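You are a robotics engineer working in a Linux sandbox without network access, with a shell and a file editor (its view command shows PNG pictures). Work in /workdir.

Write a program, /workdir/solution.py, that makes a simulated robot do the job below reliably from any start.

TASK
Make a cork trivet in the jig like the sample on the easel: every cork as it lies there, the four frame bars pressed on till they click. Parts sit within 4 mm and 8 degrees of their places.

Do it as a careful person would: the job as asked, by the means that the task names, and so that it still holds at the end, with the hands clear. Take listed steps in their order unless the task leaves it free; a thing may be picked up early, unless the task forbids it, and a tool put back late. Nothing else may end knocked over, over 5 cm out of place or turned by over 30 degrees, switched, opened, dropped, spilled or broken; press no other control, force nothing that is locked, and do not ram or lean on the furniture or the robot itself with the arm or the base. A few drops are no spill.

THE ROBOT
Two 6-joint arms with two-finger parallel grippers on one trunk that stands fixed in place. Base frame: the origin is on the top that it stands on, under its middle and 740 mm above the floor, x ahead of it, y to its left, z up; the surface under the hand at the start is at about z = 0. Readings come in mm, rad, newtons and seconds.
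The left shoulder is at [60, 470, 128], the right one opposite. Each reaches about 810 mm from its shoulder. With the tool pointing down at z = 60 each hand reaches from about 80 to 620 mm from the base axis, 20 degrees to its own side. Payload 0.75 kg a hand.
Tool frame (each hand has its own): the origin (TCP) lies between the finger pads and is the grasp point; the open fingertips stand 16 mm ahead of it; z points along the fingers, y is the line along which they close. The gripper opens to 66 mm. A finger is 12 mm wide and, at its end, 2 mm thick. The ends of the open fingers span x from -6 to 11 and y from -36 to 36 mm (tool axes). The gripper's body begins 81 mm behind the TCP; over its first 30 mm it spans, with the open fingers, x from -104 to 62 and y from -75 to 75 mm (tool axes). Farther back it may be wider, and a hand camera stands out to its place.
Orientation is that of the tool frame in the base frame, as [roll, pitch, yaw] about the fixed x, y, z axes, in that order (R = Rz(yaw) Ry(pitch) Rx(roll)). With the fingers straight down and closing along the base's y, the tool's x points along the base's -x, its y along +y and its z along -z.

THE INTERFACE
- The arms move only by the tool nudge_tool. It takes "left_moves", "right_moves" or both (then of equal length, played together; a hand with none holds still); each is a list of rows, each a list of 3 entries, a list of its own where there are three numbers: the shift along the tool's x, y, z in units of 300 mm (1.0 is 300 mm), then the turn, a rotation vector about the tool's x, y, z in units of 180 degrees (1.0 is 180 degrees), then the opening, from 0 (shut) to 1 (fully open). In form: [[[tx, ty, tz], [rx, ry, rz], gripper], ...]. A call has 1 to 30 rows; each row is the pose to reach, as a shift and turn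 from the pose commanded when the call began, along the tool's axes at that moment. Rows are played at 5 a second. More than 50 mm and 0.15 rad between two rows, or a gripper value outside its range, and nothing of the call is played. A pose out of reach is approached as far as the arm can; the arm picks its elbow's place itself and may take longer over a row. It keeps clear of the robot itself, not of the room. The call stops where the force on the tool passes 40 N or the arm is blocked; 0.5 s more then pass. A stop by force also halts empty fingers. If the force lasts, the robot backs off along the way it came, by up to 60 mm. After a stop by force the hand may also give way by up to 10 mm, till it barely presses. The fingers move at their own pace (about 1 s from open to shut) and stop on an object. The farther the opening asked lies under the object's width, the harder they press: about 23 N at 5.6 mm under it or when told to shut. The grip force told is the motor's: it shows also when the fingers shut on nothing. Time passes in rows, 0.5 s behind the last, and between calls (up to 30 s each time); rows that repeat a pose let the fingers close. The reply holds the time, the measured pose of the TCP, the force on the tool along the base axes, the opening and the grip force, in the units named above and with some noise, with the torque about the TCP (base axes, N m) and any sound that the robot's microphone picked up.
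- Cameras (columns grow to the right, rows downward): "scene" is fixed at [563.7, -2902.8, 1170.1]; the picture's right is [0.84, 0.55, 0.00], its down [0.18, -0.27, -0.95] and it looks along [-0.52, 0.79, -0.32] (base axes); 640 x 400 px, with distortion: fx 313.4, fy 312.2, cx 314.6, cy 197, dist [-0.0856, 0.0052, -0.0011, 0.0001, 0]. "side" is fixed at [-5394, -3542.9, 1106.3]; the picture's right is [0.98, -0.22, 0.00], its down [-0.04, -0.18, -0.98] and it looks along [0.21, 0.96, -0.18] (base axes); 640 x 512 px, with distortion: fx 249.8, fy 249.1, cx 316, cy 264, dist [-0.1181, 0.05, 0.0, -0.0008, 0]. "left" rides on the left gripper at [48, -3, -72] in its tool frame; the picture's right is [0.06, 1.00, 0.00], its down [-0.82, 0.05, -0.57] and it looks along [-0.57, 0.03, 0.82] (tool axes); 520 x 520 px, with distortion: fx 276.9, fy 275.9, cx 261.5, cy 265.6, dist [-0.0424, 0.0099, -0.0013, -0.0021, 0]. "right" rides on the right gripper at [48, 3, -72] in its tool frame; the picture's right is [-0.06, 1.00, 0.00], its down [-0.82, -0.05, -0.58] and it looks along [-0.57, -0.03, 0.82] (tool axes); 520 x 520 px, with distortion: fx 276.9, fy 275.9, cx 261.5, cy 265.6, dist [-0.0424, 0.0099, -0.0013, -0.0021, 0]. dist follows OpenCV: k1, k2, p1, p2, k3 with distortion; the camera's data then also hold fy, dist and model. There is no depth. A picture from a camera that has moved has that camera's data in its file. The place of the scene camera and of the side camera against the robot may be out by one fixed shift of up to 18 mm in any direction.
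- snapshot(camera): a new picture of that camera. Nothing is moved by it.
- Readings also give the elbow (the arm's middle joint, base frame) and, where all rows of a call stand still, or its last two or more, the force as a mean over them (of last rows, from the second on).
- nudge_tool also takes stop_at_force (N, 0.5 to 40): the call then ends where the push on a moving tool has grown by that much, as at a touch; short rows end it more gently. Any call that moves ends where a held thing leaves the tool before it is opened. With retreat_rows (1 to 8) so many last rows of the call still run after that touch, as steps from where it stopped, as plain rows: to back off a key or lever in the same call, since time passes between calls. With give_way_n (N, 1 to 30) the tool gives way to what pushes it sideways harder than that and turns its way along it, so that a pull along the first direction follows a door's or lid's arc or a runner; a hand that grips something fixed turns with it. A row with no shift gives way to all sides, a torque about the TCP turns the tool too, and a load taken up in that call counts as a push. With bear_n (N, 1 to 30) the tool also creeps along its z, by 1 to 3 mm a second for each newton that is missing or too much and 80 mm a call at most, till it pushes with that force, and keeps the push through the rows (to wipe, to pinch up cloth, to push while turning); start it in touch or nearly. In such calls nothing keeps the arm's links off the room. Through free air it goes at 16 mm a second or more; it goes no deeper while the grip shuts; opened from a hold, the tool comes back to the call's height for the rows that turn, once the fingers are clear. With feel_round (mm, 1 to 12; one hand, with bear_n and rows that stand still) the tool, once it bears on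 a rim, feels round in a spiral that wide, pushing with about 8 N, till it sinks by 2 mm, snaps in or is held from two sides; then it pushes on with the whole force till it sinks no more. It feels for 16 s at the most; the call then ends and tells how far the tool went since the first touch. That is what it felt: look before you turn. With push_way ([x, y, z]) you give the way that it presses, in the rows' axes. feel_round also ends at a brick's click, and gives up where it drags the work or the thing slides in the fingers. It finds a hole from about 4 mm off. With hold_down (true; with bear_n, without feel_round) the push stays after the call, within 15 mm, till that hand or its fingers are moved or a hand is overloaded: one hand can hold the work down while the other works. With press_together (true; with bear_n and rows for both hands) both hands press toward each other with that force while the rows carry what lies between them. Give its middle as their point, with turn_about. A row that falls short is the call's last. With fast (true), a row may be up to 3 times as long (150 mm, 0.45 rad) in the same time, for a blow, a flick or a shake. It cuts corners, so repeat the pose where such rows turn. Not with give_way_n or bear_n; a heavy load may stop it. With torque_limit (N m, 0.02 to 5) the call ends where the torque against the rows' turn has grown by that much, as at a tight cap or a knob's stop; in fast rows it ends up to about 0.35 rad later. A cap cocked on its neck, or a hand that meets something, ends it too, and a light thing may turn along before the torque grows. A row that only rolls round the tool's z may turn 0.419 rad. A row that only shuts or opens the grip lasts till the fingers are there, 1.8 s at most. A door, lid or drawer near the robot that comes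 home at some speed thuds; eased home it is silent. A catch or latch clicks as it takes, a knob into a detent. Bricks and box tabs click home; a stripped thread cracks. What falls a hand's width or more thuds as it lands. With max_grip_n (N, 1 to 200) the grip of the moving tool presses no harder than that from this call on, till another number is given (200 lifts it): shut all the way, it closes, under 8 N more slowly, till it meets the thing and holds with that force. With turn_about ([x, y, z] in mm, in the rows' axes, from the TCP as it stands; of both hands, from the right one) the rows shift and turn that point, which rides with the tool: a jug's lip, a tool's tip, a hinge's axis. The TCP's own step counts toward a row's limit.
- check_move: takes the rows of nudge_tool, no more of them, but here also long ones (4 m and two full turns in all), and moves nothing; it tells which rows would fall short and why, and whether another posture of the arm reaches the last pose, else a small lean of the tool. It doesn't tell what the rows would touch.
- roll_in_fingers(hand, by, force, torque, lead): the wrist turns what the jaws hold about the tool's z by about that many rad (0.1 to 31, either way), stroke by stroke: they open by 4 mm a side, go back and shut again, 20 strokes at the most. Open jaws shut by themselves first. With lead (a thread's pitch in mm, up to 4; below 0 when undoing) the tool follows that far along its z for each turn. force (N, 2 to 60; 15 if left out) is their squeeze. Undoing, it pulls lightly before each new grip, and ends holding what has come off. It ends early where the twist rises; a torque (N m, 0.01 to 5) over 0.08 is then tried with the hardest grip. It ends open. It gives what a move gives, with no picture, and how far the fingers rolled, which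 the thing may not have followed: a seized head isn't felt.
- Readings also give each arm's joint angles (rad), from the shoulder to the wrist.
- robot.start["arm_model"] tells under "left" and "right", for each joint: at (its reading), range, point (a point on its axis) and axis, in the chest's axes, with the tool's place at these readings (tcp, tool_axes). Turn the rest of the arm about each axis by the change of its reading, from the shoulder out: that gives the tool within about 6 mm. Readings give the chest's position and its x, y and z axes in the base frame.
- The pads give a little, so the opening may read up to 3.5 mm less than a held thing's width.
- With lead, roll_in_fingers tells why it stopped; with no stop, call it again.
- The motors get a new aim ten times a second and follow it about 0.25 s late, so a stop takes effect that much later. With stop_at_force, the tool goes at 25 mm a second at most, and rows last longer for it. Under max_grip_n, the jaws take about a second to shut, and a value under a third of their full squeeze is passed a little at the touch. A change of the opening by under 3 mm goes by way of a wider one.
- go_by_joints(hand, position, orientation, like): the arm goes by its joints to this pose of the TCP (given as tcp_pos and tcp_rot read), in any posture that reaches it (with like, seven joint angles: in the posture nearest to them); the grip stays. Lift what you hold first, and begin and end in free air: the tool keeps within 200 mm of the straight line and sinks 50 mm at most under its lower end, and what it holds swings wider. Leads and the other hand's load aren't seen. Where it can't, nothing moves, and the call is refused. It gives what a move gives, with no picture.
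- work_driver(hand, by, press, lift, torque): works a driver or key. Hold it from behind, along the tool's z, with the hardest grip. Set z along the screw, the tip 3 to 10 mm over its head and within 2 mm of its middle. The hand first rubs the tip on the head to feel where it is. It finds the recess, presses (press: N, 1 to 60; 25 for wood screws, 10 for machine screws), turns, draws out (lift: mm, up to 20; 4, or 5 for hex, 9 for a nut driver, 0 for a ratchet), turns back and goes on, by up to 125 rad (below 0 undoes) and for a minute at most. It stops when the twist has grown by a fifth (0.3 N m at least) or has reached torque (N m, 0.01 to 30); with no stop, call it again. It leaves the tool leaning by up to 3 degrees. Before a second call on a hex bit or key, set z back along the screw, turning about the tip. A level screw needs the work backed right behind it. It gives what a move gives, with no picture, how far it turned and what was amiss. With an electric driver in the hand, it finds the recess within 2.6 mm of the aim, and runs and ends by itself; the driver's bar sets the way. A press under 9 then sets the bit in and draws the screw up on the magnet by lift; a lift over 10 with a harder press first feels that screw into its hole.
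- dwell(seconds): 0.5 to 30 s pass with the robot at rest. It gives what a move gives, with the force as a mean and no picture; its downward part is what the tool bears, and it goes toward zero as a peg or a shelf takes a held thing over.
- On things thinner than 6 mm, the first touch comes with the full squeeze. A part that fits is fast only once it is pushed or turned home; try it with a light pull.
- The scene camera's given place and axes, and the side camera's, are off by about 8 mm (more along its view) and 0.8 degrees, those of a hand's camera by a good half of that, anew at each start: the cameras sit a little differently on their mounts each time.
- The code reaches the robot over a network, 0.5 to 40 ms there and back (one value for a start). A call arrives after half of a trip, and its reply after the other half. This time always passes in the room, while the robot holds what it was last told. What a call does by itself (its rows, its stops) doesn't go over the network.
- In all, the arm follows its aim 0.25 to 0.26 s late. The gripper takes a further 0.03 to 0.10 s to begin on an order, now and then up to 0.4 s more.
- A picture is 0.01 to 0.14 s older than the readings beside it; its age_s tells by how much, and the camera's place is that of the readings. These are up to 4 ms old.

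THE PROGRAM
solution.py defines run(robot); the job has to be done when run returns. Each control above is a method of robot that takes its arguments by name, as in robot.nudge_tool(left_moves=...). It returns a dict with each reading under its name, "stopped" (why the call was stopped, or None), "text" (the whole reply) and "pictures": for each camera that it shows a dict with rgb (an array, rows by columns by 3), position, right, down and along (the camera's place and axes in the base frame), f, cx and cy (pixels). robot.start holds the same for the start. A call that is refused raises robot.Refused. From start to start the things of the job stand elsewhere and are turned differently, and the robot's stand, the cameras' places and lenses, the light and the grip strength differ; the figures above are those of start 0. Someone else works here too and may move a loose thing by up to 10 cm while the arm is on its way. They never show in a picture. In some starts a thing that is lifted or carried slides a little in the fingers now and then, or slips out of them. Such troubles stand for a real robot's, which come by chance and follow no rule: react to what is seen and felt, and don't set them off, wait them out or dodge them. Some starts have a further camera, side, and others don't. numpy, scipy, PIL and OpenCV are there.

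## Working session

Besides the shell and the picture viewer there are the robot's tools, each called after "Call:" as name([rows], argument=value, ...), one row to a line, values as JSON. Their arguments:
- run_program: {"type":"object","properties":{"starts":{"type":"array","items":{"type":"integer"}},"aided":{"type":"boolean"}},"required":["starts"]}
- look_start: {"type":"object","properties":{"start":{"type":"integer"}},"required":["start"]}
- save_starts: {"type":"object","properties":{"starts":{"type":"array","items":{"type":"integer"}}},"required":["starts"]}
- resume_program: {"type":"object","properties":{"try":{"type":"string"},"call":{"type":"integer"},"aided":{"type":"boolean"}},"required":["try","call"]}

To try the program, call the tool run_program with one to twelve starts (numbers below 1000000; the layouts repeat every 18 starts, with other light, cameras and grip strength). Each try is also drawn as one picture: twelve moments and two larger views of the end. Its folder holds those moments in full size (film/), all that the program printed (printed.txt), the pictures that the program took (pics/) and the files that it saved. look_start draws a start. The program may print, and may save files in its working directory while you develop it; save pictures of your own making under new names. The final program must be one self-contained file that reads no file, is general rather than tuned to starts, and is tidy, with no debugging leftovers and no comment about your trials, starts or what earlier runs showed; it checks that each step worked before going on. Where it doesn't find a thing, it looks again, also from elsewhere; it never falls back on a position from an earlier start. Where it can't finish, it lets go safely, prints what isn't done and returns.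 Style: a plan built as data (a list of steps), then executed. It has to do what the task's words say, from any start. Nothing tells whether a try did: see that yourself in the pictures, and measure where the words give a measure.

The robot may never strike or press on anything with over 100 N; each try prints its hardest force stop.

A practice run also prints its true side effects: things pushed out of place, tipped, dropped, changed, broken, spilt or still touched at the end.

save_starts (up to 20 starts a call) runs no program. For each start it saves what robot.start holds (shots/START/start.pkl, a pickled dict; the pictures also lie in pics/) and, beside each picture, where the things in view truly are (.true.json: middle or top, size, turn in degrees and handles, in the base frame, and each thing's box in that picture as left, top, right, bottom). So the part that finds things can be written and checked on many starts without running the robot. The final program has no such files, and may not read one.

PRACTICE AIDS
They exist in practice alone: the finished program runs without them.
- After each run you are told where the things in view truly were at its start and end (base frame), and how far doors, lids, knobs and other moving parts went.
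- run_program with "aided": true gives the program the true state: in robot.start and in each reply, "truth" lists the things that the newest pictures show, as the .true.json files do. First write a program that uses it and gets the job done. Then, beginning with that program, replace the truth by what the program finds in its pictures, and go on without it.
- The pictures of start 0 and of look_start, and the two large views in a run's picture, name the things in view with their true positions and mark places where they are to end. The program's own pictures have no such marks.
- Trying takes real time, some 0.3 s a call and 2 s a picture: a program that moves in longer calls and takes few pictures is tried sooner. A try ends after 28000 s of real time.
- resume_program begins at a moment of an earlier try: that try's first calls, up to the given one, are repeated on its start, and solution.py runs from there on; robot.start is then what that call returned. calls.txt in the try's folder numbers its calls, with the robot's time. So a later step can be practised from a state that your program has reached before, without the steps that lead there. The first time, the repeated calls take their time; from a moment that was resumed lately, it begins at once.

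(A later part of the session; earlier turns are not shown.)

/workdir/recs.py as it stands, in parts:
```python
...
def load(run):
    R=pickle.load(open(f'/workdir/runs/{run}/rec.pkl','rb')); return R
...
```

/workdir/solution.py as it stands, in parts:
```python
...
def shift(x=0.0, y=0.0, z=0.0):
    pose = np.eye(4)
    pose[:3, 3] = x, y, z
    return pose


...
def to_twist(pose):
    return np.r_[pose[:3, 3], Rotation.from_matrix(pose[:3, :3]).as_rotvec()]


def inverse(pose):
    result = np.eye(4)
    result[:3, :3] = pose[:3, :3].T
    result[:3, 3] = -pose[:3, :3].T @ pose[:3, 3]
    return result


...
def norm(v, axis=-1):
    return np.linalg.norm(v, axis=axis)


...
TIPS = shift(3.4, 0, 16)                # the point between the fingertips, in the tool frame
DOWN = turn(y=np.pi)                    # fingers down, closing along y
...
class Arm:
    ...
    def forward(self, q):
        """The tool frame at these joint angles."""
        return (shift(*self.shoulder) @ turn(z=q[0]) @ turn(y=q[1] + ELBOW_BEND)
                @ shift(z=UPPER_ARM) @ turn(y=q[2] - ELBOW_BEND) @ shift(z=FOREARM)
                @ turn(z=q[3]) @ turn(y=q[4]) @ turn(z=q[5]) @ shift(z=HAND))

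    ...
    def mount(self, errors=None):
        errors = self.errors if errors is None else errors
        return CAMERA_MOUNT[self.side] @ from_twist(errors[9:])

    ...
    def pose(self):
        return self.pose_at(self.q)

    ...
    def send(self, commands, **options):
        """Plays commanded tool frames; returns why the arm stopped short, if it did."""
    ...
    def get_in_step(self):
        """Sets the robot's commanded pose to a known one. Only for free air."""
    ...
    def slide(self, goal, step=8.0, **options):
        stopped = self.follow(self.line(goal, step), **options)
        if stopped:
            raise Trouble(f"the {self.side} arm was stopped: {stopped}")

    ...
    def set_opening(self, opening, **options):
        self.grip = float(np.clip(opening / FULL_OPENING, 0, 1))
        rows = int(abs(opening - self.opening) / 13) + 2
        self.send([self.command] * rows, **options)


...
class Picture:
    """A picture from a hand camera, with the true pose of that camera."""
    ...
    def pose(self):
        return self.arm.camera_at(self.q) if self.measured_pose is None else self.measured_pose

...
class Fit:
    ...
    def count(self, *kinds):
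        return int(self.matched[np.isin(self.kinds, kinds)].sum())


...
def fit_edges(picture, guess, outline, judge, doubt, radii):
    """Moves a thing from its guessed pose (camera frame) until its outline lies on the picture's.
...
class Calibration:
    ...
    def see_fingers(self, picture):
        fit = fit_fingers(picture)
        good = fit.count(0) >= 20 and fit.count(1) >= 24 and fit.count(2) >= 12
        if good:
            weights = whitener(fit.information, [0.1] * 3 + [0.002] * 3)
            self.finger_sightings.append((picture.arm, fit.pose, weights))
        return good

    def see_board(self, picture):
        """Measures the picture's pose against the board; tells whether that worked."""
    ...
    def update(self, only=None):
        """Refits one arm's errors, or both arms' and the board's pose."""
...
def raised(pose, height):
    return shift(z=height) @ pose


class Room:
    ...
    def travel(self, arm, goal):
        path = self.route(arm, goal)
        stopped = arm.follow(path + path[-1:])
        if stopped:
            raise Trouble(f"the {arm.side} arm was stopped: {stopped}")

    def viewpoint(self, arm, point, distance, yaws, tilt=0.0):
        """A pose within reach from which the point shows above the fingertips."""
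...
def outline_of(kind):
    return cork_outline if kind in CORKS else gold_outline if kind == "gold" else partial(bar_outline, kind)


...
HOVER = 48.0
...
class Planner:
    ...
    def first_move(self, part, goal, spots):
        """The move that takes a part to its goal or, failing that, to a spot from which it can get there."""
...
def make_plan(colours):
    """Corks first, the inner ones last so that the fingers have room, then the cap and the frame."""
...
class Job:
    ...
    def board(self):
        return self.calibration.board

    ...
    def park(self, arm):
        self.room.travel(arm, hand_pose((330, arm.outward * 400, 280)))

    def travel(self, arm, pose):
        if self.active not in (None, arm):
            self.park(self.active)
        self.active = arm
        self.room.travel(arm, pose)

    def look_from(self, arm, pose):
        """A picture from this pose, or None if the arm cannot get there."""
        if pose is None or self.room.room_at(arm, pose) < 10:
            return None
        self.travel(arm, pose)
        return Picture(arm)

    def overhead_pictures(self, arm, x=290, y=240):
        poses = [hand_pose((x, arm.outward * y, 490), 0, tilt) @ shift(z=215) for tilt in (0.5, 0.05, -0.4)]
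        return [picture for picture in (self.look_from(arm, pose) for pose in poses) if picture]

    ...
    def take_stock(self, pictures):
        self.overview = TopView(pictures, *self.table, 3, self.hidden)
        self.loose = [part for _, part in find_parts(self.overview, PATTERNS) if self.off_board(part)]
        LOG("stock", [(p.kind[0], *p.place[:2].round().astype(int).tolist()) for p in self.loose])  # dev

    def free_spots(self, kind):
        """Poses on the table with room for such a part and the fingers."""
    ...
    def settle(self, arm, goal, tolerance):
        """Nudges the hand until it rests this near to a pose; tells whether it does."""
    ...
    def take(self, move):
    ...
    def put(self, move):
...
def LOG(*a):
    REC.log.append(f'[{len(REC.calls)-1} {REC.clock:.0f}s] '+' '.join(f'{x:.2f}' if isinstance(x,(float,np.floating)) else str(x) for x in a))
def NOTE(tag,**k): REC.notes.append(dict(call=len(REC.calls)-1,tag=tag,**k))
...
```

```bash
cd /workdir; cat src/dev.py d2.py build.py recs.py offline.py; cat runs/014_start8/log.txt
```

```text
# ---- development only
import pickle as _pickle, traceback as _tb, time as _time
class Recorder:
    def __init__(s,robot): s._r=robot; s.start=robot.start; s.Refused=robot.Refused; s.calls=[]; s.notes=[]; s.log=[]; s.truth=robot.start.get('truth'); s.clock=0
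    def __getattr__(s,name):
        def call(**kw):
            try: r=getattr(s._r,name)(**kw)
            except s.Refused as e: s.calls.append((name,kw,('refused',str(e)))); LOG('REFUSED',name,str(e)[:200]); raise
            keep={k:v for k,v in r.items() if k!='pictures'}
            keep['pictures']={c:{a:(b if a!='rgb' else cv2.imencode('.png',b)[1]) for a,b in p.items()} for c,p in r.get('pictures',{}).items()}
            s.calls.append((name,kw,keep)); s.truth=r.get('truth',s.truth); s.clock=r.get('clock',s.clock)
            if r.get('stopped'): LOG('STOPPED',r['stopped'][:200])
            for l in (r.get('text') or '').splitlines():
                if any(w in l for w in ('sound','heard','leant','click','thud')): LOG('TEXT',l[:200])
            return r
        return call
    def save(s):
        _pickle.dump(dict(start={k:v for k,v in s.start.items() if k!='pictures'},calls=s.calls,notes=s.notes),open('rec.pkl','wb'))
        open('log.txt','w').write('\n'.join(s.log)+'\n')
def LOG(*a):
    REC.log.append(f'[{len(REC.calls)-1} {REC.clock:.0f}s] '+' '.join(f'{x:.2f}' if isinstance(x,(float,np.floating)) else str(x) for x in a))
def NOTE(tag,**k): REC.notes.append(dict(call=len(REC.calls)-1,tag=tag,**k))
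def run(robot):
    global REC
    REC=Recorder(robot); np.set_printoptions(precision=2,suppress=True,linewidth=200); t=_time.time()
    try: dev_main(REC)
    except Exception: print(_tb.format_exc()[-1200:])
    finally: LOG('real',_time.time()-t,'cpu',_time.process_time()); REC.save()
def dev_main(robot):
    job=Job(robot); colours=job.get_ready(); plan=make_plan(colours)
    for step in plan[:13]: job.carry_out(step)
    a=job.active
    job.look_from(a,job.room.viewpoint(a,job.board[:3,3],150,[0],0.2)); NOTE('all',errors=a.errors.copy(),board=job.board)
    job.park(a)
    NOTE('state',errors=[a.errors for a in job.arms],band=[a.band for a in job.arms],board=job.board,easel=job.room.easel,walls=job.room.walls)
import sys,glob
parts=sorted(glob.glob('/workdir/src/p*.py'))
txt=''.join(open(p).read() for p in parts)
if len(sys.argv)>1 and sys.argv[1]=='final':
    txt=''.join(l for l in txt.splitlines(True) if not l.rstrip().endswith('# dev'))
else:
    open('/workdir/core.py','w').write(txt+'\ndef LOG(*a,**k): pass\ndef NOTE(*a,**k): pass\n')
    txt+='\nmain_run=globals().get("run")\n'+open('/workdir/src/dev.py').read()
    txt+='\n'+(open(sys.argv[1]).read() if len(sys.argv)>1 else 'def dev_main(robot): main_run(robot)\n')
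open('/workdir/solution.py','w').write(txt.rstrip()+'\n')
# dev: load a recorded run
import pickle,cv2,numpy as np,glob
def load(run):
    R=pickle.load(open(f'/workdir/runs/{run}/rec.pkl','rb')); return R
def img(R,i):
    r=R['calls'][i][2]; (c,p),=r['pictures'].items(); p=dict(p); p['rgb']=cv2.imdecode(p['rgb'],1); return c,p
def snaps(R): return [i for i,c in enumerate(R['calls']) if c[0]=='snapshot']
def show(run,out='v/a.png',idx=None,cols=5,size=330):
    from montage import montage
    R=load(run); S=snaps(R) if idx is None else idx
    montage([img(R,i)[1]['rgb'][...,::-1].copy() for i in S],out,cols=cols,size=size,labels=[f'{i} {img(R,i)[0]}' for i in S])
if __name__=='__main__':
    import sys
    a=sys.argv
    show(a[1],idx=eval(a[2]) if len(a)>2 and a[2]!='-' else None,cols=int(a[3]) if len(a)>3 else 5,size=int(a[4]) if len(a)>4 else 330)
# dev: rebuild Picture objects from a recorded run
import core as C, numpy as np, pickle, cv2
from recs import *
np.set_printoptions(precision=2,suppress=True,linewidth=200)
class Fake:
    def snapshot(s,camera): return {'pictures':{camera:s.pic}}
def pictures(run,cal_from_notes=True):
    R=load(run); rb=Fake(); rb.start=R['start']; arms={h:C.Arm(rb,h) for h in ('left','right')}
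    cal=C.Calibration(list(arms.values())); P={}
    last={h:R['start'] for h in arms}
    for i,(n,k,r) in enumerate(R['calls']):
        if n=='snapshot':
            c,p=img(R,i); rb.pic=p; arms[c].reading=last[c]; P[i]=C.Picture(arms[c]); P[i].truth=r.get('truth')
        elif isinstance(r,dict) and 'left_tcp_pos' in r:
            for h in arms: last[h]=r
    for n in R['notes']:
        if n[0]=='errors':
            for h,e in zip(arms,n[1]): arms[h].errors=e
            cal.board=n[2]
    return R,arms,cal,P
def truths(R):
    T={}
    for t in R['start'].get('truth',[])+[t for n,k,r in R['calls'] if isinstance(r,dict) for t in r.get('truth',[])]:
        T[(t['name'],tuple(t['centre']))]=t
    return list(T.values())
[43 68s] stock [('p', 166, 351), ('p', 223, 348), ('s', 517, -279), ('p', 160, 156), ('p', 220, 279), ('p', 217, 216), ('l', 376, 306), ('r', 295, -273), ('r', 241, -282), ('p', 163, 285), ('p', 163, 222), ('r', 229, -219), ('l', 496, 240), ('g', 151, -174), ('r', 283, -210), ('p', 217, 153), ('s', 394, -303)]
[43 68s] the middle cork of the far left quarter red right 0.09 True [ 283.   -210.15   18.  ]
[46 79s]   sight [-2.  4.  0.] 0.00
[46 79s]   lying red [24, 24, 12, 13] [ 1.32 -1.16 -1.17  0.   -0.   -0.03]
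[47 80s]     settle 0 [ 0.33 -0.2   1.19] 0.15
[48 82s]     settle 0 [-0.45  0.14 -0.45] 0.07
[49 84s]   gripped 43.20 20.70 [-0.5   0.02 -1.66]
[53 88s]   board True [ 1.38 -1.04  0.67] opening 43.20
[54 89s]     settle 0 [-0.6  -0.24 -0.83] -0.08
[55 90s]     settle 1 [ 0.22 -0.73 -0.63] -0.07
[56 91s]     settle 2 [-0.22 -0.29 -1.64] -0.05
[57 92s]     settle 3 [-0.54  2.01  1.6 ] -0.11
[58 93s]     settle 4 [ 0.74 -0.54 -1.59] 0.36
[59 94s]     settle 5 [ 0.24  0.38 -0.17] -0.07
[61 95s]   down [-0.04 -0.62 -0.23]
[62 96s]   let go 49.00 [-0.35  0.24 -2.19]
[66 100s] the middle cork of the near left quarter red right 0.03 True [ 229.   -219.15   18.  ]
[68 103s]   sight [-2. -2.  0.] 0.00
[68 103s]   lying red [24, 24, 12, 13] [ 0.32  2.09 -0.94  0.   -0.   -0.03]
[69 104s]     settle 0 [-0.11  0.99  1.29] 0.31
[70 105s]     settle 1 [ 0.79  0.04 -0.22] -0.19
[71 107s]     settle 0 [ 0.63 -0.08  0.71] 0.18
[72 109s]   gripped 42.70 19.90 [ 0.06 -0.47  0.33]
[76 113s]   board True [-0.42  1.29  0.18] opening 42.70
[77 114s]     settle 0 [ 0.91 -0.96 -1.32] 0.15
[78 115s]     settle 1 [ 0.28 -0.46 -2.7 ] -0.20
[79 116s]     settle 2 [-0.78  0.56 -0.85] 0.05
[80 117s]     settle 3 [-0.65 -1.01 -2.96] 0.08
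[81 118s]     settle 4 [-0.53 -1.14 -2.44] -0.06
[82 119s]     settle 5 [ 0.29  0.23 -0.22] 0.00
[84 121s]   down [ 1.09 -0.14  0.29]
[85 122s]   let go 49.00 [ 1.15 -0.37 -0.24]
[89 126s] the middle cork of the near right quarter red right 0.04 True [ 295.   -273.15   18.  ]
[91 129s]   sight [0. 0. 0.] 0.00
[91 129s]   lying red [24, 24, 12, 14] [ 0.76  1.94 -1.43  0.   -0.   -0.03]
[92 130s]     settle 0 [ 1.19 -0.11  1.67] -0.22
[93 131s]     settle 1 [ 0.25 -0.34 -0.53] -0.02
[94 133s]     settle 0 [-0.22  1.59  0.2 ] 0.17
[95 134s]     settle 1 [0.79 1.38 1.73] -0.10
[96 134s]     settle 2 [-0.58 -0.04 -1.18] 0.30
[97 136s]   gripped 42.90 20.10 [-1.18 -0.36 -1.76]
[101 140s]   board True [-1.27  0.19 -0.3 ] opening 42.90
[102 142s]     settle 0 [ 0.37  0.14 -1.4 ] -0.05
[103 143s]     settle 1 [ 0.7  -0.55 -2.38] -0.14
[104 144s]     settle 2 [-0.23 -0.84 -2.61] 0.08
[105 145s]     settle 3 [-0.22 -0.84 -2.21] 0.08
[106 146s]     settle 4 [ 0.77 -0.27 -0.14] -0.33
[107 146s]     settle 5 [0.28 0.01 0.  ] -0.05
[109 148s]   down [-0.18  0.81  1.46]
[110 149s]   let go 48.90 [0.46 0.03 0.18]
[114 153s] the middle cork of the far right quarter red right 0.03 True [ 241.   -282.15   18.  ]
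[116 155s]   sight [-2. -2.  0.] 0.00
[116 155s]   lying red [24, 24, 13, 14] [ 0.39  1.41 -1.22  0.   -0.   -0.03]
[117 157s]     settle 0 [-0.04  0.53  0.28] 0.19
[118 158s]     settle 0 [-0.31  0.78 -0.02] -0.00
[119 160s]   gripped 43.00 19.70 [-0.72  0.07 -0.81]
[123 165s]   board True [-1.34 -0.13 -0.04] opening 43.00
[124 166s]     settle 0 [-0.11 -0.66 -2.83] 0.21
[125 167s]     settle 1 [ 0.42 -0.95 -2.98] -0.19
[126 168s]     settle 2 [ 0.44 -0.47 -0.3 ] 0.10
[127 169s]     settle 3 [ 0.23 -0.53 -1.6 ] 0.14
[128 170s]     settle 4 [0.19 0.26 0.76] 0.10
[130 171s]   down [ 0.26 -0.11  0.39]
[131 172s]   let go 49.10 [-0.39 -0.4  -1.65]
[135 176s] the outer cork of the far left quarter pale left 0.06 True [217.   152.85  18.  ]
[138 184s]   sight [ 0. -2.  0.] 0.00
[138 184s]   lying pale [25, 25, 13, 13] [-0.96 -0.35  0.13 -0.    0.   -0.03]
[139 185s]     settle 0 [ 1.03 -0.79  0.81] -0.29
[140 186s]     settle 1 [-0.53 -0.   -1.54] -0.21
[141 187s]     settle 0 [-0.33 -0.71  1.01] 0.01
[142 189s]   gripped 42.80 20.00 [-0.08 -0.62 -0.39]
[146 193s]   board True [-0.47  2.89 -0.81] opening 42.80
[147 194s]     settle 0 [-1.06  2.06 -2.75] -0.07
[148 195s]     settle 1 [ 0.75 -1.06  2.28] 0.28
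[149 196s]     settle 2 [-0.17 -0.08 -0.3 ] -0.06
[151 198s]   down [0.61 0.57 0.14]
[152 199s]   let go 48.90 [ 0.34  0.77 -0.84]
[156 202s] the outer cork of the near left quarter pale left 0.05 True [160.   155.85  18.  ]
[158 205s]   sight [-2.  0.  0.] 0.00
[158 205s]   lying pale [18, 25, 14, 14] [ 1.29 -0.35 -1.61  0.   -0.   -0.04]
[159 206s]     settle 0 [-0.44  0.05  1.01] -0.00
[160 207s]     settle 0 [-0.04 -0.   -0.1 ] 0.01
[161 210s]   gripped 42.90 20.30 [-0.29  0.35 -0.78]
[165 214s]   board True [-0.13 -0.47 -0.16] opening 42.90
[166 216s]     settle 0 [0.33 0.74 0.32] -0.43
[167 216s]     settle 1 [ 0.34 -0.15 -0.24] -0.23
[169 218s]   down [ 0.19 -0.23  0.8 ]
[170 219s]   let go 48.90 [-0.3  -0.32 -0.06]
[174 223s] the outer cork of the near right quarter pale left 0.07 True [217.   215.85  18.  ]
[176 226s]   sight [0. 2. 0.] 0.00
[176 226s]   lying pale [19, 25, 13, 13] [ 0.38 -0.58 -0.07 -0.    0.   -0.03]
[177 228s]     settle 0 [ 0.41  0.31 -0.31] 0.15
[178 229s]     settle 0 [ 0.19 -0.13 -0.26] -0.17
[179 231s]   gripped 43.00 19.20 [-0.1   0.19 -1.14]
[183 235s]   board True [ 1.2  -0.65  0.59] opening 43.00
[184 237s]     settle 0 [-1.29  1.32 -3.16] -0.04
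[185 238s]     settle 1 [ 0.44  1.81 -6.57] 0.07
[186 239s]     settle 2 [ 0.34  0.04 -0.61] 0.15
[188 241s]   down [-0.   -0.14  1.44]
[189 242s]   let go 49.10 [-0.1   0.07  1.04]
[193 245s] the outer cork of the far right quarter pale left 0.09 True [163.   221.85  18.  ]
[195 248s]   sight [-2. -2.  0.] 0.00
[195 248s]   lying pale [21, 25, 14, 14] [ 0.75 -0.18 -1.38  0.   -0.   -0.03]
[196 249s]     settle 0 [ 1.21 -0.9   2.16] 0.01
[197 250s]     settle 1 [ 0.72 -0.86  0.16] -0.01
[198 251s]     settle 2 [ 0.42 -0.21  2.09] 0.12
[199 252s]     settle 0 [ 0.16 -0.07 -0.38] -0.09
[200 254s]   gripped 42.80 20.20 [ 0.15  0.15 -0.87]
[204 260s]   board True [ 0.34 -0.45 -0.4 ] opening 42.80
[205 261s]     settle 0 [-1.12  1.13 -3.42] -0.08
[206 262s]     settle 1 [-0.31 -0.7   0.04] 0.06
[207 263s]     settle 2 [-0.53  0.54 -4.61] 0.12
[208 264s]     settle 3 [-0.91  0.77 -2.93] -0.26
[209 265s]     settle 4 [ 0.5   0.21 -0.67] 0.06
[210 266s]     settle 5 [ 0.15 -0.21 -0.51] 0.06
[212 268s]   down [-0.91 -0.19  0.44]
[213 269s]   let go 49.30 [-1.55  0.74 -3.94]
[217 272s] the inner cork of the far left quarter pale left 0.06 True [220.   278.85  18.  ]
[219 276s]   sight [0. 4. 0.] 0.00
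[219 276s]   lying pale [21, 25, 14, 13] [-0.58 -0.75  0.11 -0.    0.   -0.04]
[220 277s]     settle 0 [ 1.06 -1.05  2.55] 0.12
[221 278s]     settle 1 [-0.9   0.28 -0.33] 0.23
[222 280s]     settle 0 [ 0.62 -0.21  0.49] -0.19
[223 282s]   gripped 43.10 19.80 [ 0.45 -0.67 -0.43]
[227 286s]   board True [ 0.15  1.02 -0.16] opening 43.10
[228 287s]     settle 0 [ 0.14  1.29 -3.2 ] 0.04
[229 288s]     settle 1 [-0.6  -0.31 -3.09] 0.05
[230 290s]     settle 2 [-0.42  0.11 -2.06] -0.06
[231 290s]     settle 3 [-0.54 -0.27  0.89] -0.04
[232 291s]     settle 4 [-0.52  0.16  0.5 ] 0.01
[234 293s]   down [-0.32 -0.26  1.91]
[235 294s]   let go 49.10 [-0.49  0.03  1.32]
[239 298s] the inner cork of the near left quarter pale left 0.04 True [163.   284.85  18.  ]
[241 300s]   sight [0. 0. 0.] 0.00
[241 300s]   lying pale [20, 25, 14, 14] [ 1.25 -0.22 -1.19  0.   -0.   -0.04]
[242 302s]     settle 0 [ 0.46 -0.1   1.02] 0.11
[243 303s]     settle 0 [ 1.29 -0.3  -0.33] -0.09
[244 304s]     settle 1 [-0.23 -0.3   0.16] -0.08
[245 306s]   gripped 42.70 20.60 [-0.83  0.01  1.07]
[249 311s]   board True [-0.43 -0.94 -0.13] opening 42.70
[250 312s]     settle 0 [ 0.02  1.41 -4.52] 0.03
[251 313s]     settle 1 [-1.14  1.39 -7.55] 0.17
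[252 315s]     settle 2 [-0.36  0.5  -0.61] -0.16
[253 316s]     settle 3 [-0.05  0.38 -0.62] 0.15
[255 317s]   down [ 0.02 -1.06  2.38]
[256 318s]   let go 49.00 [ 0.06 -0.78  1.91]
[260 322s] the inner cork of the near right quarter pale left 0.05 True [223.   347.85  18.  ]
[262 326s]   sight [ 0. -2.  0.] 6.00
[262 326s]   lying pale [25, 23, 13, 13] [ 1.12 -0.23  0.24  0.   -0.   -0.04]
[263 327s]     settle 0 [ 1.02 -0.5   0.88] -0.43
[264 328s]     settle 1 [ 1.46 -0.98  0.16] 0.46
[265 329s]     settle 2 [-1.05  0.64 -0.62] -0.04
[266 330s]     settle 3 [ 0.23 -0.44  0.18] -0.04
[267 331s]     settle 0 [-0.31 -0.4  -0.38] 0.13
[268 333s]   gripped 42.80 20.00 [-0.53 -0.21 -0.78]
[273 341s]   board True [-0.6   0.47  0.56] opening 42.80
[274 342s]     settle 0 [-0.46  1.57 -7.98] -0.05
[275 344s]     settle 1 [-0.11  1.15 -5.05] -0.02
[276 345s]     settle 2 [-0.42  1.93 -5.77] -0.04
[277 346s]     settle 3 [ 0.33  0.21 -0.66] -0.10
[279 348s]   down [0.62 0.06 3.94]
[280 349s]   let go 48.80 [0.53 0.2  3.36]
[284 352s] the inner cork of the far right quarter pale left 0.13 True [166.   350.85  18.  ]
[286 356s]   sight [ 0. -2.  0.] 0.00
[286 356s]   lying pale [24, 25, 14, 14] [-0.56 -0.06 -0.89 -0.    0.   -0.03]
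[287 357s]     settle 0 [ 1.21 -0.75  4.31] 0.31
[288 358s]     settle 1 [ 0.86 -0.73  1.25] 0.09
[289 359s]     settle 2 [ 0.19 -0.01 -0.65] 0.02
[290 360s]     settle 0 [ 0.45 -0.39 18.37] -0.15
[291 362s]     settle 1 [-1.01  0.42 19.15] -0.58
[292 364s]     settle 2 [-2.53  1.22 21.84] -0.21
[293 366s]     settle 3 [-4.07  1.84 22.93] -0.62
[294 368s]     settle 4 [-5.77  3.76 25.55] -0.66
[295 370s]     settle 5 [-9.38  5.61 31.05] -0.61
[296 373s]     settle 6 [-12.59   7.45  35.2 ] -0.60
[298 378s]   gripped 0.00 14.60 [-18.56  12.3   45.26]
[303 388s]   board True [-2.02  0.54  0.14] opening 0.00
[304 390s]     settle 0 [-33.8   -0.93  -9.74] -2.89
[305 393s]     settle 1 [-25.82  -0.69  -5.24] -1.89
[306 396s]     settle 2 [-20.1    0.34  -3.22] -1.47
[307 398s]     settle 3 [-15.15   1.4    0.2 ] -0.92
[308 400s]     settle 4 [-11.65   1.98   3.52] -0.77
[309 401s]     settle 5 [-7.67  2.38  6.27] -0.48
[310 403s]     settle 6 [-3.24  1.94  9.81] -0.12
[313 406s]   down [-3.31  2.38 16.78]
[314 409s]   let go 49.40 [-4.03  3.13 17.83]
[318 412s] the gold-capped cork gold right 0.01 True [ 151.   -174.15   13.5 ]
[321 420s]   sight [-2.  0.  0.] 0.00
[321 420s]   lying gold [10, 10, 1, 19] [-0.25 -0.97 -0.55  0.    0.    0.  ]
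[322 421s]     settle 0 [ 1.2   0.26 -0.15] 0.04
[323 422s]     settle 1 [-0.12 -0.41  1.  ] 0.05
[324 423s]     settle 0 [0.63 0.57 1.21] 0.08
[325 425s]   gripped 24.00 19.80 [ 0.43  0.8  -0.06]
[329 429s]   board True [ 0.32  1.44 -0.09] opening 24.00
[330 430s]     settle 0 [ 0.    0.18 -0.68] 0.03
[332 431s]   down [-0.15  0.19  4.62]
[333 432s]   let go 30.70 [ 0.11 -0.39  2.39]
[340 444s] real 508.84 cpu 14.70
```

```bash
cd /workdir; cat > q1.py <<'E'
from recs import *
import numpy as np
np.set_printoptions(precision=3,suppress=True,linewidth=200)
R=load('014_start8')
for i in [267,287,289,290,291,292,296,298]:
    n,k,r=R['calls'][i]
    print(i,n,len(k.get('left_moves',[])),np.array(r['left_joint angles']), r['left_tcp_pos'], r['left_ft_force'])
print(R['calls'][290][2]['text'])
print(R['calls'][292][2]['text'])
print([ (j['range']) for j in R['start']['arm_model']['left']] if isinstance(R['start']['arm_model']['left'],list) else R['start']['arm_model']['left'])
E
python3 q1.py; python3 recs.py 014_start8 "[285,286,300,303,317]" 3 420
```

```text
267 nudge_tool 5 [ 0.611 -0.244  0.     2.555  0.084  0.813  0.592] [225.7, 339.3, 32.0] [0.1, -2.0, 7.9]
287 nudge_tool 3 [ 0.709 -0.412  0.     2.592  0.187  1.052 -2.496] [163.9, 338.5, 58.9] [1.7, 1.2, 7.4]
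289 nudge_tool 2 [ 0.707 -0.389  0.     2.595  0.19   1.04  -2.506] [163.3, 339.1, 53.9] [-2.7, -1.1, 1.7]
290 nudge_tool 5 [ 0.707 -0.379  0.     2.601  0.192  1.025 -2.512] [163.7, 338.8, 50.9] [0.6, -1.2, 6.2]
291 nudge_tool 8 [ 0.703 -0.382  0.     2.599  0.195  1.037 -2.522] [162.3, 339.5, 51.7] [-0.1, -2.2, 6.7]
292 nudge_tool 8 [ 0.703 -0.386  0.     2.594  0.195  1.056 -2.515] [160.8, 340.0, 54.4] [0.8, -0.4, 6.8]
296 nudge_tool 12 [ 0.703 -0.389  0.     2.555  0.199  1.183 -2.52 ] [151.1, 344.6, 67.7] [0.6, 0.9, 6.2]
298 nudge_tool 6 [ 0.702 -0.391  0.     2.527  0.199  1.271 -2.525] [145.5, 348.4, 77.6] [1.1, -2.7, 1.3]
clock: 360.2
left_tcp_pos: [163.7, 338.8, 50.9]
left_tcp_rot: [3.084, 0.182, 0.027]
left_ft_force: [0.6, -1.2, 6.2]
left_ft_torque: [0.22, 0.21, -0.07]
left_opening: 55.9
left_finger_force: 0.1
left_joint angles: [0.707, -0.379, 0.0, 2.601, 0.192, 1.025, -2.512]
left_elbow: [20.6, 504.9, 429.7]
left hand out of reach, approached as far as the arm can: row 2 (row 2: the arm would meet the robot's body; short by 4.0 mm and 0.0 rad)
right_tcp_pos: [319.1, -397.6, 310.4]
right_tcp_rot: [3.047, 0.026, -3.061]
right_ft_force: [0.5, 0.0, -1.1]
right_ft_torque: [-0.01, 0.01, -0.02]
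right_opening: 66.1
right_finger_force: 0.1
right_joint angles: [0.206, -0.29, 0.0, 1.602, 0.093, 1.792, 0.147]
right_elbow: [31.4, -474.0, 433.1]
left joints allow a turn about the tool's z of: [0.524, 0.0]
chest position: [-0.0, -0.0, 127.8]
chest axes: [[1.0, 0.0, 0.0], [0.0, 1.0, 0.0], [0.0, 0.0, 1.0]]
clock: 364.0
left_tcp_pos: [160.8, 340.0, 54.4]
left_tcp_rot: [3.091, 0.199, 0.024]
left_ft_force: [0.8, -0.4, 6.8]
left_ft_torque: [0.16, 0.23, -0.09]
left_opening: 55.9
left_finger_force: 0.0
left_joint angles: [0.703, -0.386, 0.0, 2.594, 0.195, 1.056, -2.515]
left_elbow: [13.6, 508.8, 428.9]
left hand out of reach, approached as far as the arm can: row 7 (row 7: the arm would meet the robot's body; short by 5.0 mm and 0.0 rad)
right_tcp_pos: [319.1, -397.6, 310.4]
right_tcp_rot: [3.047, 0.026, -3.061]
right_ft_force: [0.1, -0.3, -0.9]
right_ft_torque: [0.0, -0.01, -0.01]
right_opening: 66.1
right_finger_force: 0.0
right_joint angles: [0.206, -0.29, 0.0, 1.602, 0.093, 1.792, 0.147]
right_elbow: [31.4, -474.0, 433.1]
left joints allow a turn about the tool's z of: [0.524, 0.0]
chest position: [-0.0, -0.0, 127.8]
chest axes: [[1.0, 0.0, 0.0], [0.0, 1.0, 0.0], [0.0, 0.0, 1.0]]
{'at': [0.70511, 0.12008, 0.0, 1.39696, 0.00052, 1.63764, 0.70302], 'range': [[-3.05433, 3.05433], [-1.81514, 1.22173], [0.0, 0.0], [0.03491, 3.10669], [-3.05433, 3.05433], [-1.8326, 2.19911], [-3.05433, 3.05433]], 'point': [[60.0, 470.0, -48.0], [60.0, 470.0, 0.0], [60.0, 470.0, 0.0], [132.4, 408.4, 290.7], [284.5, 279.0, 301.5], [360.5, 214.2, 306.9], [359.4, 215.1, 202.2]], 'axis': [[0.0, 0.0, -1.0], [0.6481, 0.7615, 0.0], [0.0, 0.0, 0.0], [0.6481, 0.7615, 0.0], [-0.7604, 0.6472, -0.0539], [0.6481, 0.7615, -0.0006], [0.0103, -0.008, 0.9999]], 'slides': [False, False, False, False, False, False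, False], 'tcp': [358.5, 215.8, 107.2], 'tool_axes': [[-1.0, 0.0013, 0.0095], [0.0013, 1.0, 0.008], [-0.0095, 0.008, -0.9999]]}Traceback (most recent call last):
  File "/workdir/recs.py", line 15, in <module>
    show(a[1],idx=eval(a[2]) if len(a)>2 and a[2]!='-' else None,cols=int(a[3]) if len(a)>3 else 5,size=int(a[4]) if len(a)>4 else 330)
    ~~~~^^^^^^^^^^^^^^^^^^^^^^^^^^^^^^^^^^^^^^^^^^^^^^^^^^^^^^^^^^^^^^^^^^^^^^^^^^^^^^^^^^^^^^^^^^^^^^^^^^^^^^^^^^^^^^^^^^^^^^^^^^^^^^^
  File "/workdir/recs.py", line 11, in show
    montage([img(R,i)[1]['rgb'][...,::-1].copy() for i in S],out,cols=cols,size=size,labels=[f'{i} {img(R,i)[0]}' for i in S])
             ~~~^^^^^
  File "/workdir/recs.py", line 6, in img
    r=R['calls'][i][2]; (c,p),=r['pictures'].items(); p=dict(p); p['rgb']=cv2.imdecode(p['rgb'],1); return c,p
                        ^^^^^^
ValueError: not enough values to unpack (expected 1, got 0)
```

View /workdir/runs/014_start8/film.png

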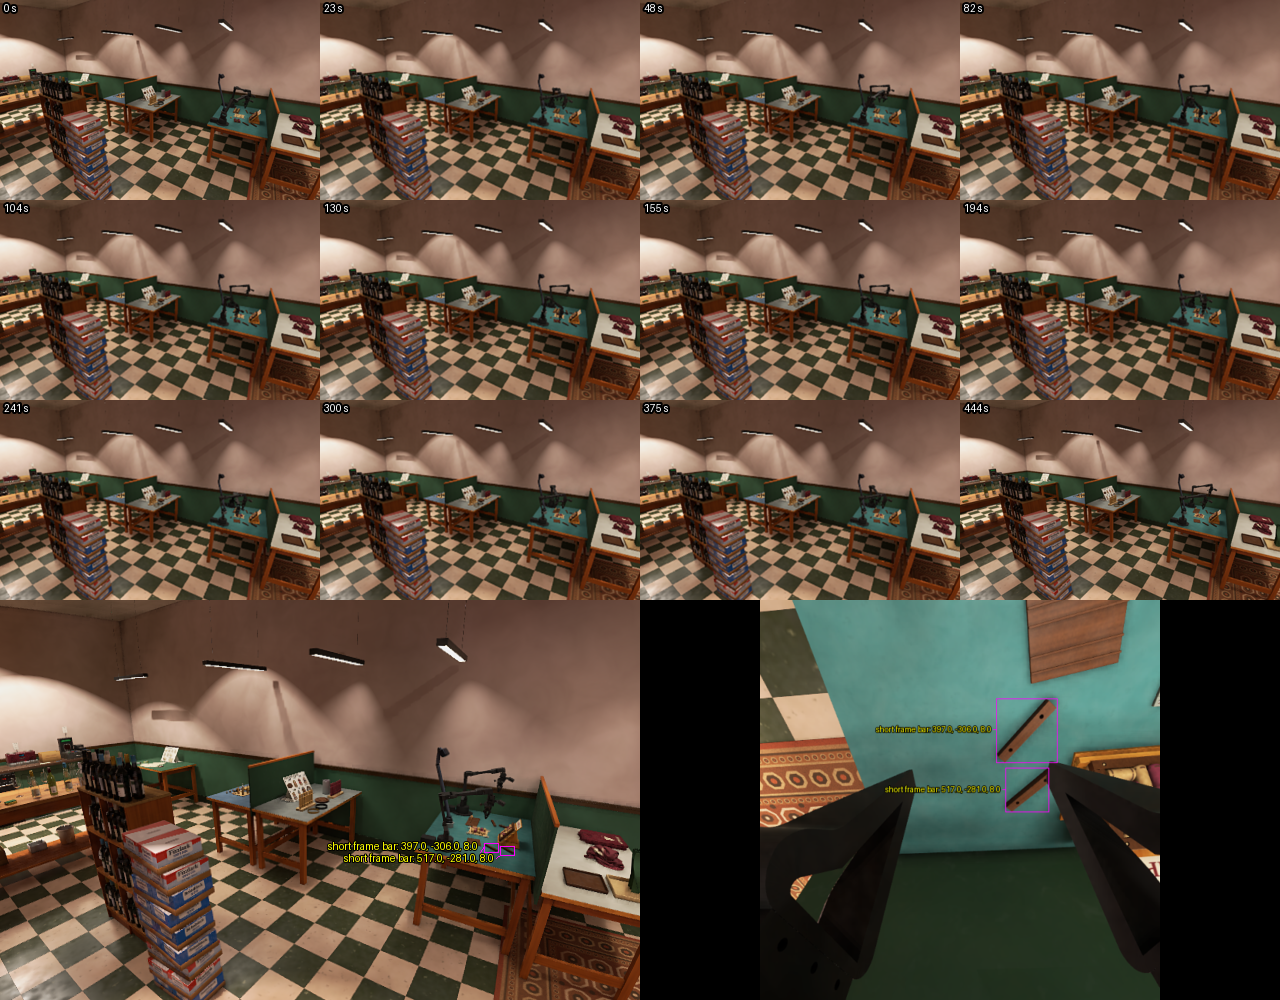

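```bash
cd /workdir; cat > q1.py <<'E'
from recs import *
R=load('014_start8')
print([(n['call'],n['tag'][:2]) for n in R['notes']])
E
python3 q1.py; python3 recs.py 014_start8 "[46,51,53,60,66,241,247,249,254,259,321,327,329,331,337]" 5 400
```

```text
[(46, 'ly'), (51, 'he'), (53, 'ov'), (60, 'lo'), (66, 'pl'), (68, 'ly'), (74, 'he'), (76, 'ov'), (83, 'lo'), (89, 'pl'), (91, 'ly'), (99, 'he'), (101, 'ov'), (108, 'lo'), (114, 'pl'), (116, 'ly'), (121, 'he'), (123, 'ov'), (129, 'lo'), (135, 'pl'), (138, 'ly'), (144, 'he'), (146, 'ov'), (150, 'lo'), (156, 'pl'), (158, 'ly'), (163, 'he'), (165, 'ov'), (168, 'lo'), (174, 'pl'), (176, 'ly'), (181, 'he'), (183, 'ov'), (187, 'lo'), (193, 'pl'), (195, 'ly'), (202, 'he'), (204, 'ov'), (211, 'lo'), (217, 'pl'), (219, 'ly'), (225, 'he'), (227, 'ov'), (233, 'lo'), (239, 'pl'), (241, 'ly'), (247, 'he'), (249, 'ov'), (254, 'lo'), (260, 'pl'), (262, 'ly'), (270, 'he'), (273, 'ov'), (278, 'lo'), (284, 'pl'), (286, 'ly'), (300, 'he'), (303, 'ov'), (312, 'lo'), (318, 'pl'), (321, 'ly'), (327, 'he'), (329, 'ov'), (331, 'lo'), (337, 'pl'), (339, 'al'), (340, 'st')]Traceback (most recent call last):
  File "/workdir/recs.py", line 15, in <module>
    show(a[1],idx=eval(a[2]) if len(a)>2 and a[2]!='-' else None,cols=int(a[3]) if len(a)>3 else 5,size=int(a[4]) if len(a)>4 else 330)
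    ~~~~^^^^^^^^^^^^^^^^^^^^^^^^^^^^^^^^^^^^^^^^^^^^^^^^^^^^^^^^^^^^^^^^^^^^^^^^^^^^^^^^^^^^^^^^^^^^^^^^^^^^^^^^^^^^^^^^^^^^^^^^^^^^^^^
  File "/workdir/recs.py", line 11, in show
    montage([img(R,i)[1]['rgb'][...,::-1].copy() for i in S],out,cols=cols,size=size,labels=[f'{i} {img(R,i)[0]}' for i in S])
             ~~~^^^^^
  File "/workdir/recs.py", line 6, in img
    r=R['calls'][i][2]; (c,p),=r['pictures'].items(); p=dict(p); p['rgb']=cv2.imdecode(p['rgb'],1); return c,p
                        ^^^^^^
ValueError: not enough values to unpack (expected 1, got 0)
```

```bash
cd /workdir; python3 recs.py 014_start8 "[46,51,53,60,66,241,247,249,254,260,321,327,329,331,337]" 5 400
```

```text
(no output)
```

View /workdir/v/a.png

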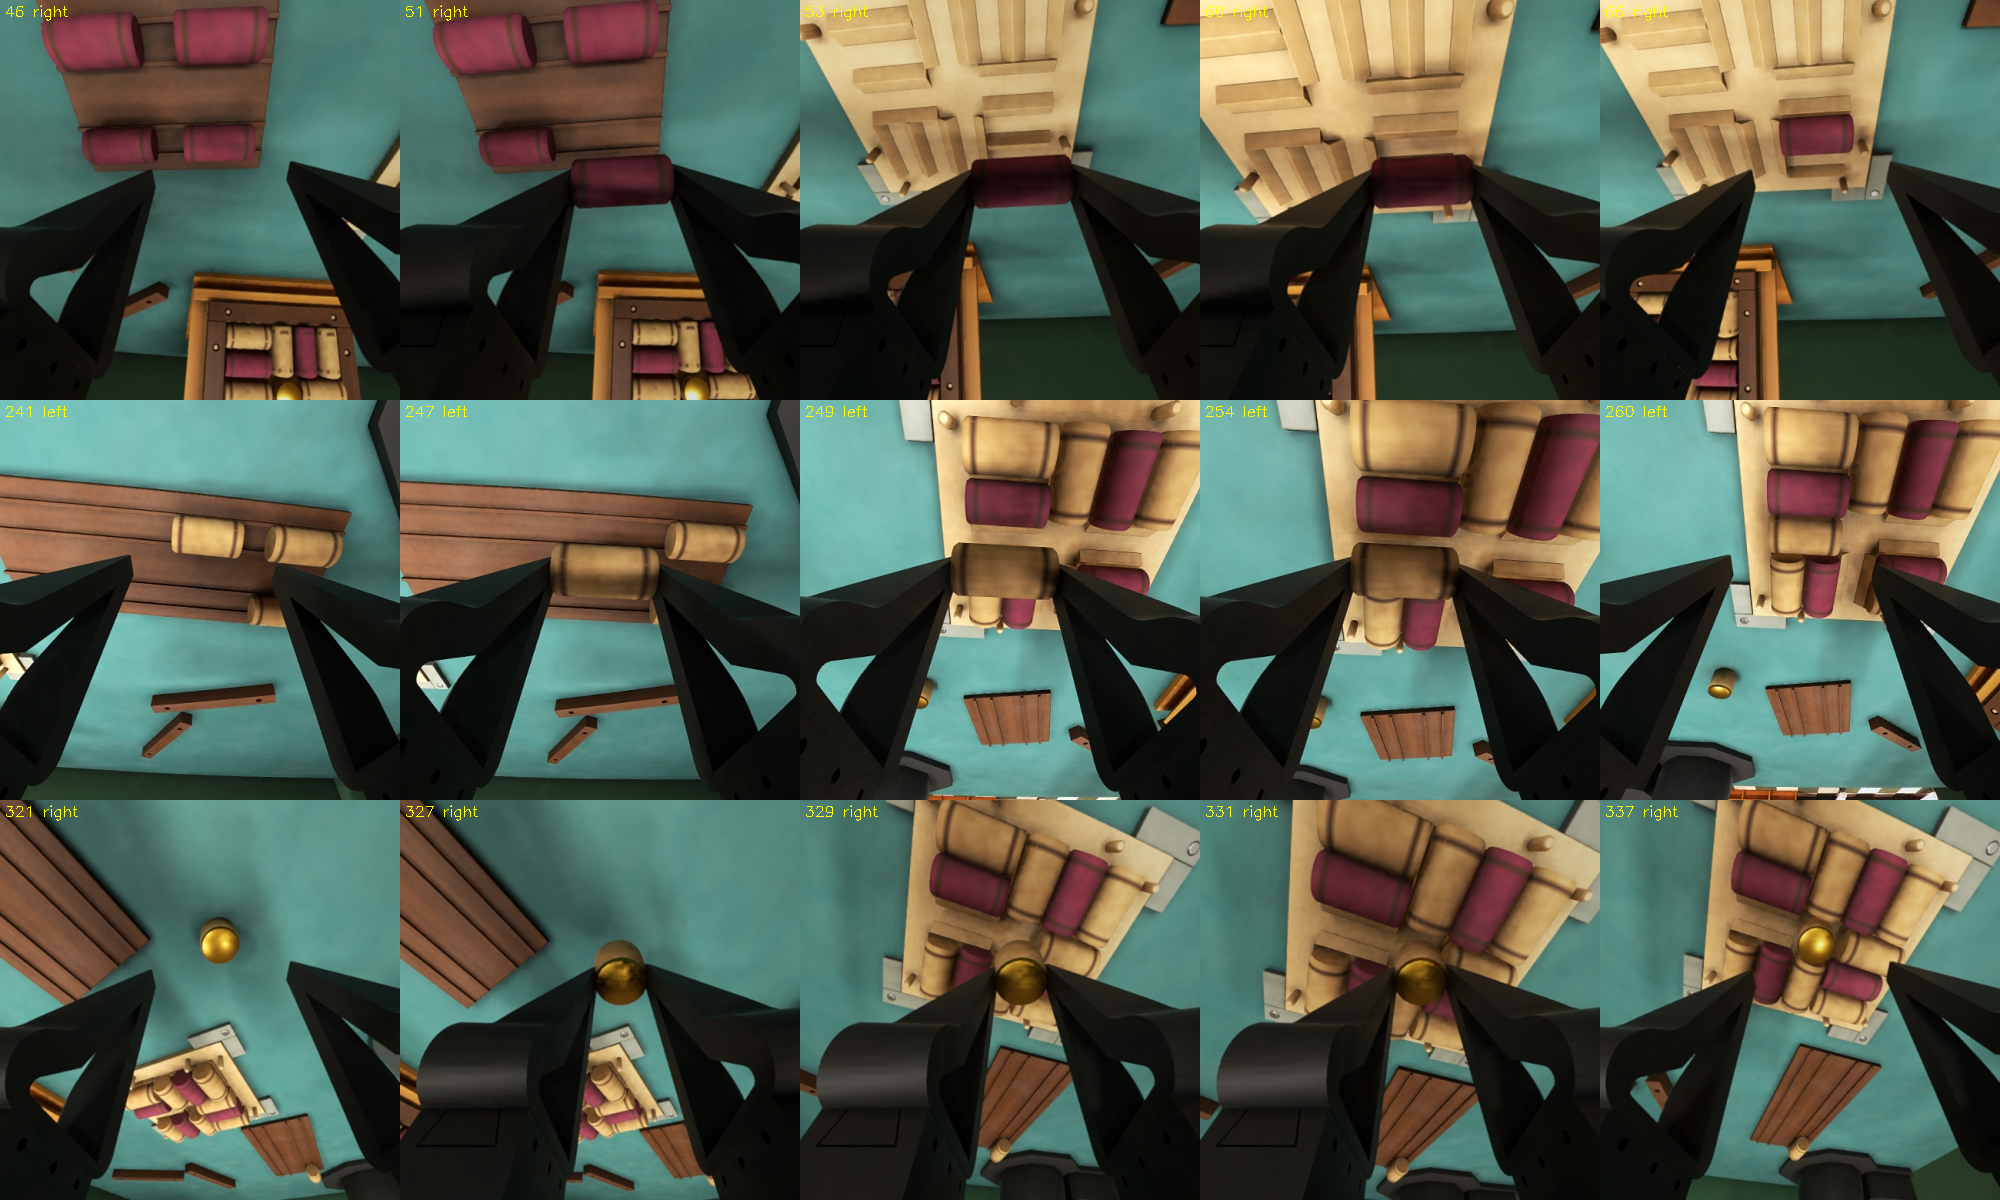

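```bash
cd /workdir; cat > mkstate.py <<'E'
# dev: writes a python literal of the program state noted in a run (for resume tests)
import sys,pickle,base64,zlib
from recs import *
def blob(run,call=None):
    R=load(run); st=[n for n in R['notes'] if n['tag']=='state' and (call is None or n['call']==call)][-1]
    start={k:v for k,v in R['start'].items() if k in('arm_model','chest position')}
    return st['call'],base64.b64encode(zlib.compress(pickle.dumps((start,st)))).decode()
if __name__=='__main__':
    c,b=blob(sys.argv[1],int(sys.argv[2]) if len(sys.argv)>2 else None)
    open('state_blob.py','w').write(f'import base64,zlib\nSTART0,STATE=_pickle.loads(zlib.decompress(base64.b64decode("{b}")))\n'); print('call',c)
E
python3 mkstate.py 014_start8
cat > d3_body.py <<'E'
def restore(robot):
    robot.start={**START0,**robot.start}
    job=Job(robot)
    for a,e,b in zip(job.arms,STATE['errors'],STATE['band']):
        a.errors=e; a.band=b; a.command=a.forward(a.q+b[:,0]); a.get_in_step()
    job.calibration.board=STATE['board']; job.room.easel=STATE['easel']; job.room.walls=STATE['walls']
    x,y=job.board[:2,3]; job.table=(-80,y-600),(x+440,y+630)
    return job
def see(job,arm,tag,kind,guess):
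    p=Picture(arm); NOTE(tag,kind=kind,guess=guess,errors=arm.errors.copy(),board=job.board); return p
def dev_main(robot):
    job=restore(robot); pics=[]
    for arm in job.arms:
        pics+=job.overhead_pictures(arm); job.calibration.see_fingers(pics[-2])
        for yaw,tilt,d in ((0,0,260),(-1.5,0,278),(-0.7,-0.2,278),(0.9,0.1,278),(-0.2,0.1,105),(-1.5,0.1,105)):
            p=job.look_from(arm,job.room.viewpoint(arm,job.board[:3,3],d,[arm.outward*yaw],tilt)); LOG('see',job.calibration.see_board(p))
    job.calibration.update()
    job.take_stock(pics)
    for n,step in enumerate(make_plan(['pale','red','pale']*4)[13:]):
        goal=job.board@step.place
        while True:
            parts=sorted((p for p in job.loose if p.kind==step.kind),key=lambda p:norm(p.place-goal[:3,3]))
            move=job.planner.first_move(parts[0],goal,job.free_spots(step.kind))
            LOG(step.name,move.arm.side,move.cost,move.final,move.part.place)
            job.take(move)
            if move.final: break
            job.put(move)
        arm=move.arm; kind=step.kind
        def inhand(p):
            fit=fit_edges(p,inverse(arm.mount())@TIPS@arm.load.pose,outline_of(kind),judge_on_table,[3,1,2,0.03,0.05,0.03],(6,3,2))
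            new=inverse(arm.mount()@inverse(np.eye(4))) if False else inverse(TIPS)@arm.mount()@fit.pose
            LOG('  inhand',[fit.count(k) for k in range(4)],to_twist(inverse(arm.load.pose)@new))
            return new
        arm.load.pose=inhand(Picture(arm))
        hand=goal@inverse(arm.load.pose)
        job.travel(arm,raised(hand,HOVER))
        p=see(job,arm,'over',kind,arm.load.pose); b=p.pose; LOG('  board',job.calibration.see_board(p),p.pose[:3,3]-b[:3,3]); inhand(p)
        out=shift(*4*goal[:3,1])
        arm.slide(out@raised(hand,19),8); job.settle(arm,out@raised(hand,19),1.0)
        arm.slide(raised(hand,19),2); job.settle(arm,raised(hand,19),0.6)
        p=see(job,arm,'low',kind,arm.load.pose); b=p.pose; LOG('  board',job.calibration.see_board(p),p.pose[:3,3]-b[:3,3]); inhand(p)
        job.settle(arm,raised(hand,19),0.6)
        arm.slide(raised(hand,8),3); LOG('  down',arm.pose[:3,3]-hand[:3,3])
        see(job,arm,'down',kind,arm.load.pose)
        arm.set_opening(22); LOG('  let go',arm.opening,arm.pose[:3,3]-hand[:3,3]); arm.load=None
        arm.slide(raised(hand,25),5); arm.grip=1.0; arm.slide(raised(hand,HOVER),10); arm.set_opening(66)
        see(job,arm,'placed',kind,goal); LOG('  truth',[(t['centre'],t.get('turn')) for t in robot.truth or [] if 'bar' in t['name']])
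        job.calibration.covered_sides.add((1,3,0,2)[n])
        top=goal@shift(z=8)@DOWN
        arm.grip=0.0; arm.slide(raised(top,20),8); job.settle(arm,raised(top,20),1.0); arm.slide(raised(top,6),4)
        LOG('  above',arm.pose[:3,3]-top[:3,3])
        base=arm.command.copy()
        for f in (4,8,14,20,28):
            arm.send([arm.command]*10,bear_n=f)
            LOG('  bear',f,arm.pose[:3,3]-top[:3,3],arm.reading[arm.side+'_ft_force']); LOG(arm.reading['text'][-400:].split('chest axes')[-1][50:], [k for k in arm.reading if 'sound' in k])
            if 'click' in arm.reading['text']: break
        see(job,arm,'pressed',kind,goal)
        arm.in_step=False
        for k in range(4):
            arm.command=arm.forward(arm.q)
            arm.send([arm.command@shift(z=-10),arm.command@shift(z=-20)])
            LOG('  up',arm.pose[:3,3]-top[:3,3])
            if arm.pose[2,3]>top[2,3]+25: break
        arm.command=arm.forward(arm.q+arm.band[:,0]); arm.get_in_step()
        arm.grip=1.0; arm.slide(raised(top,HOVER),10); arm.set_opening(66)
        see(job,arm,'done',kind,goal); LOG('  truth',[(t['centre'],t.get('turn')) for t in robot.truth or [] if 'bar' in t['name']])
    job.park(job.active)
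E
cat state_blob.py d3_body.py > d3.py; python3 build.py d3.py; python3 -c "import ast;ast.parse(open('solution.py').read())"
```

```text
call 340
```

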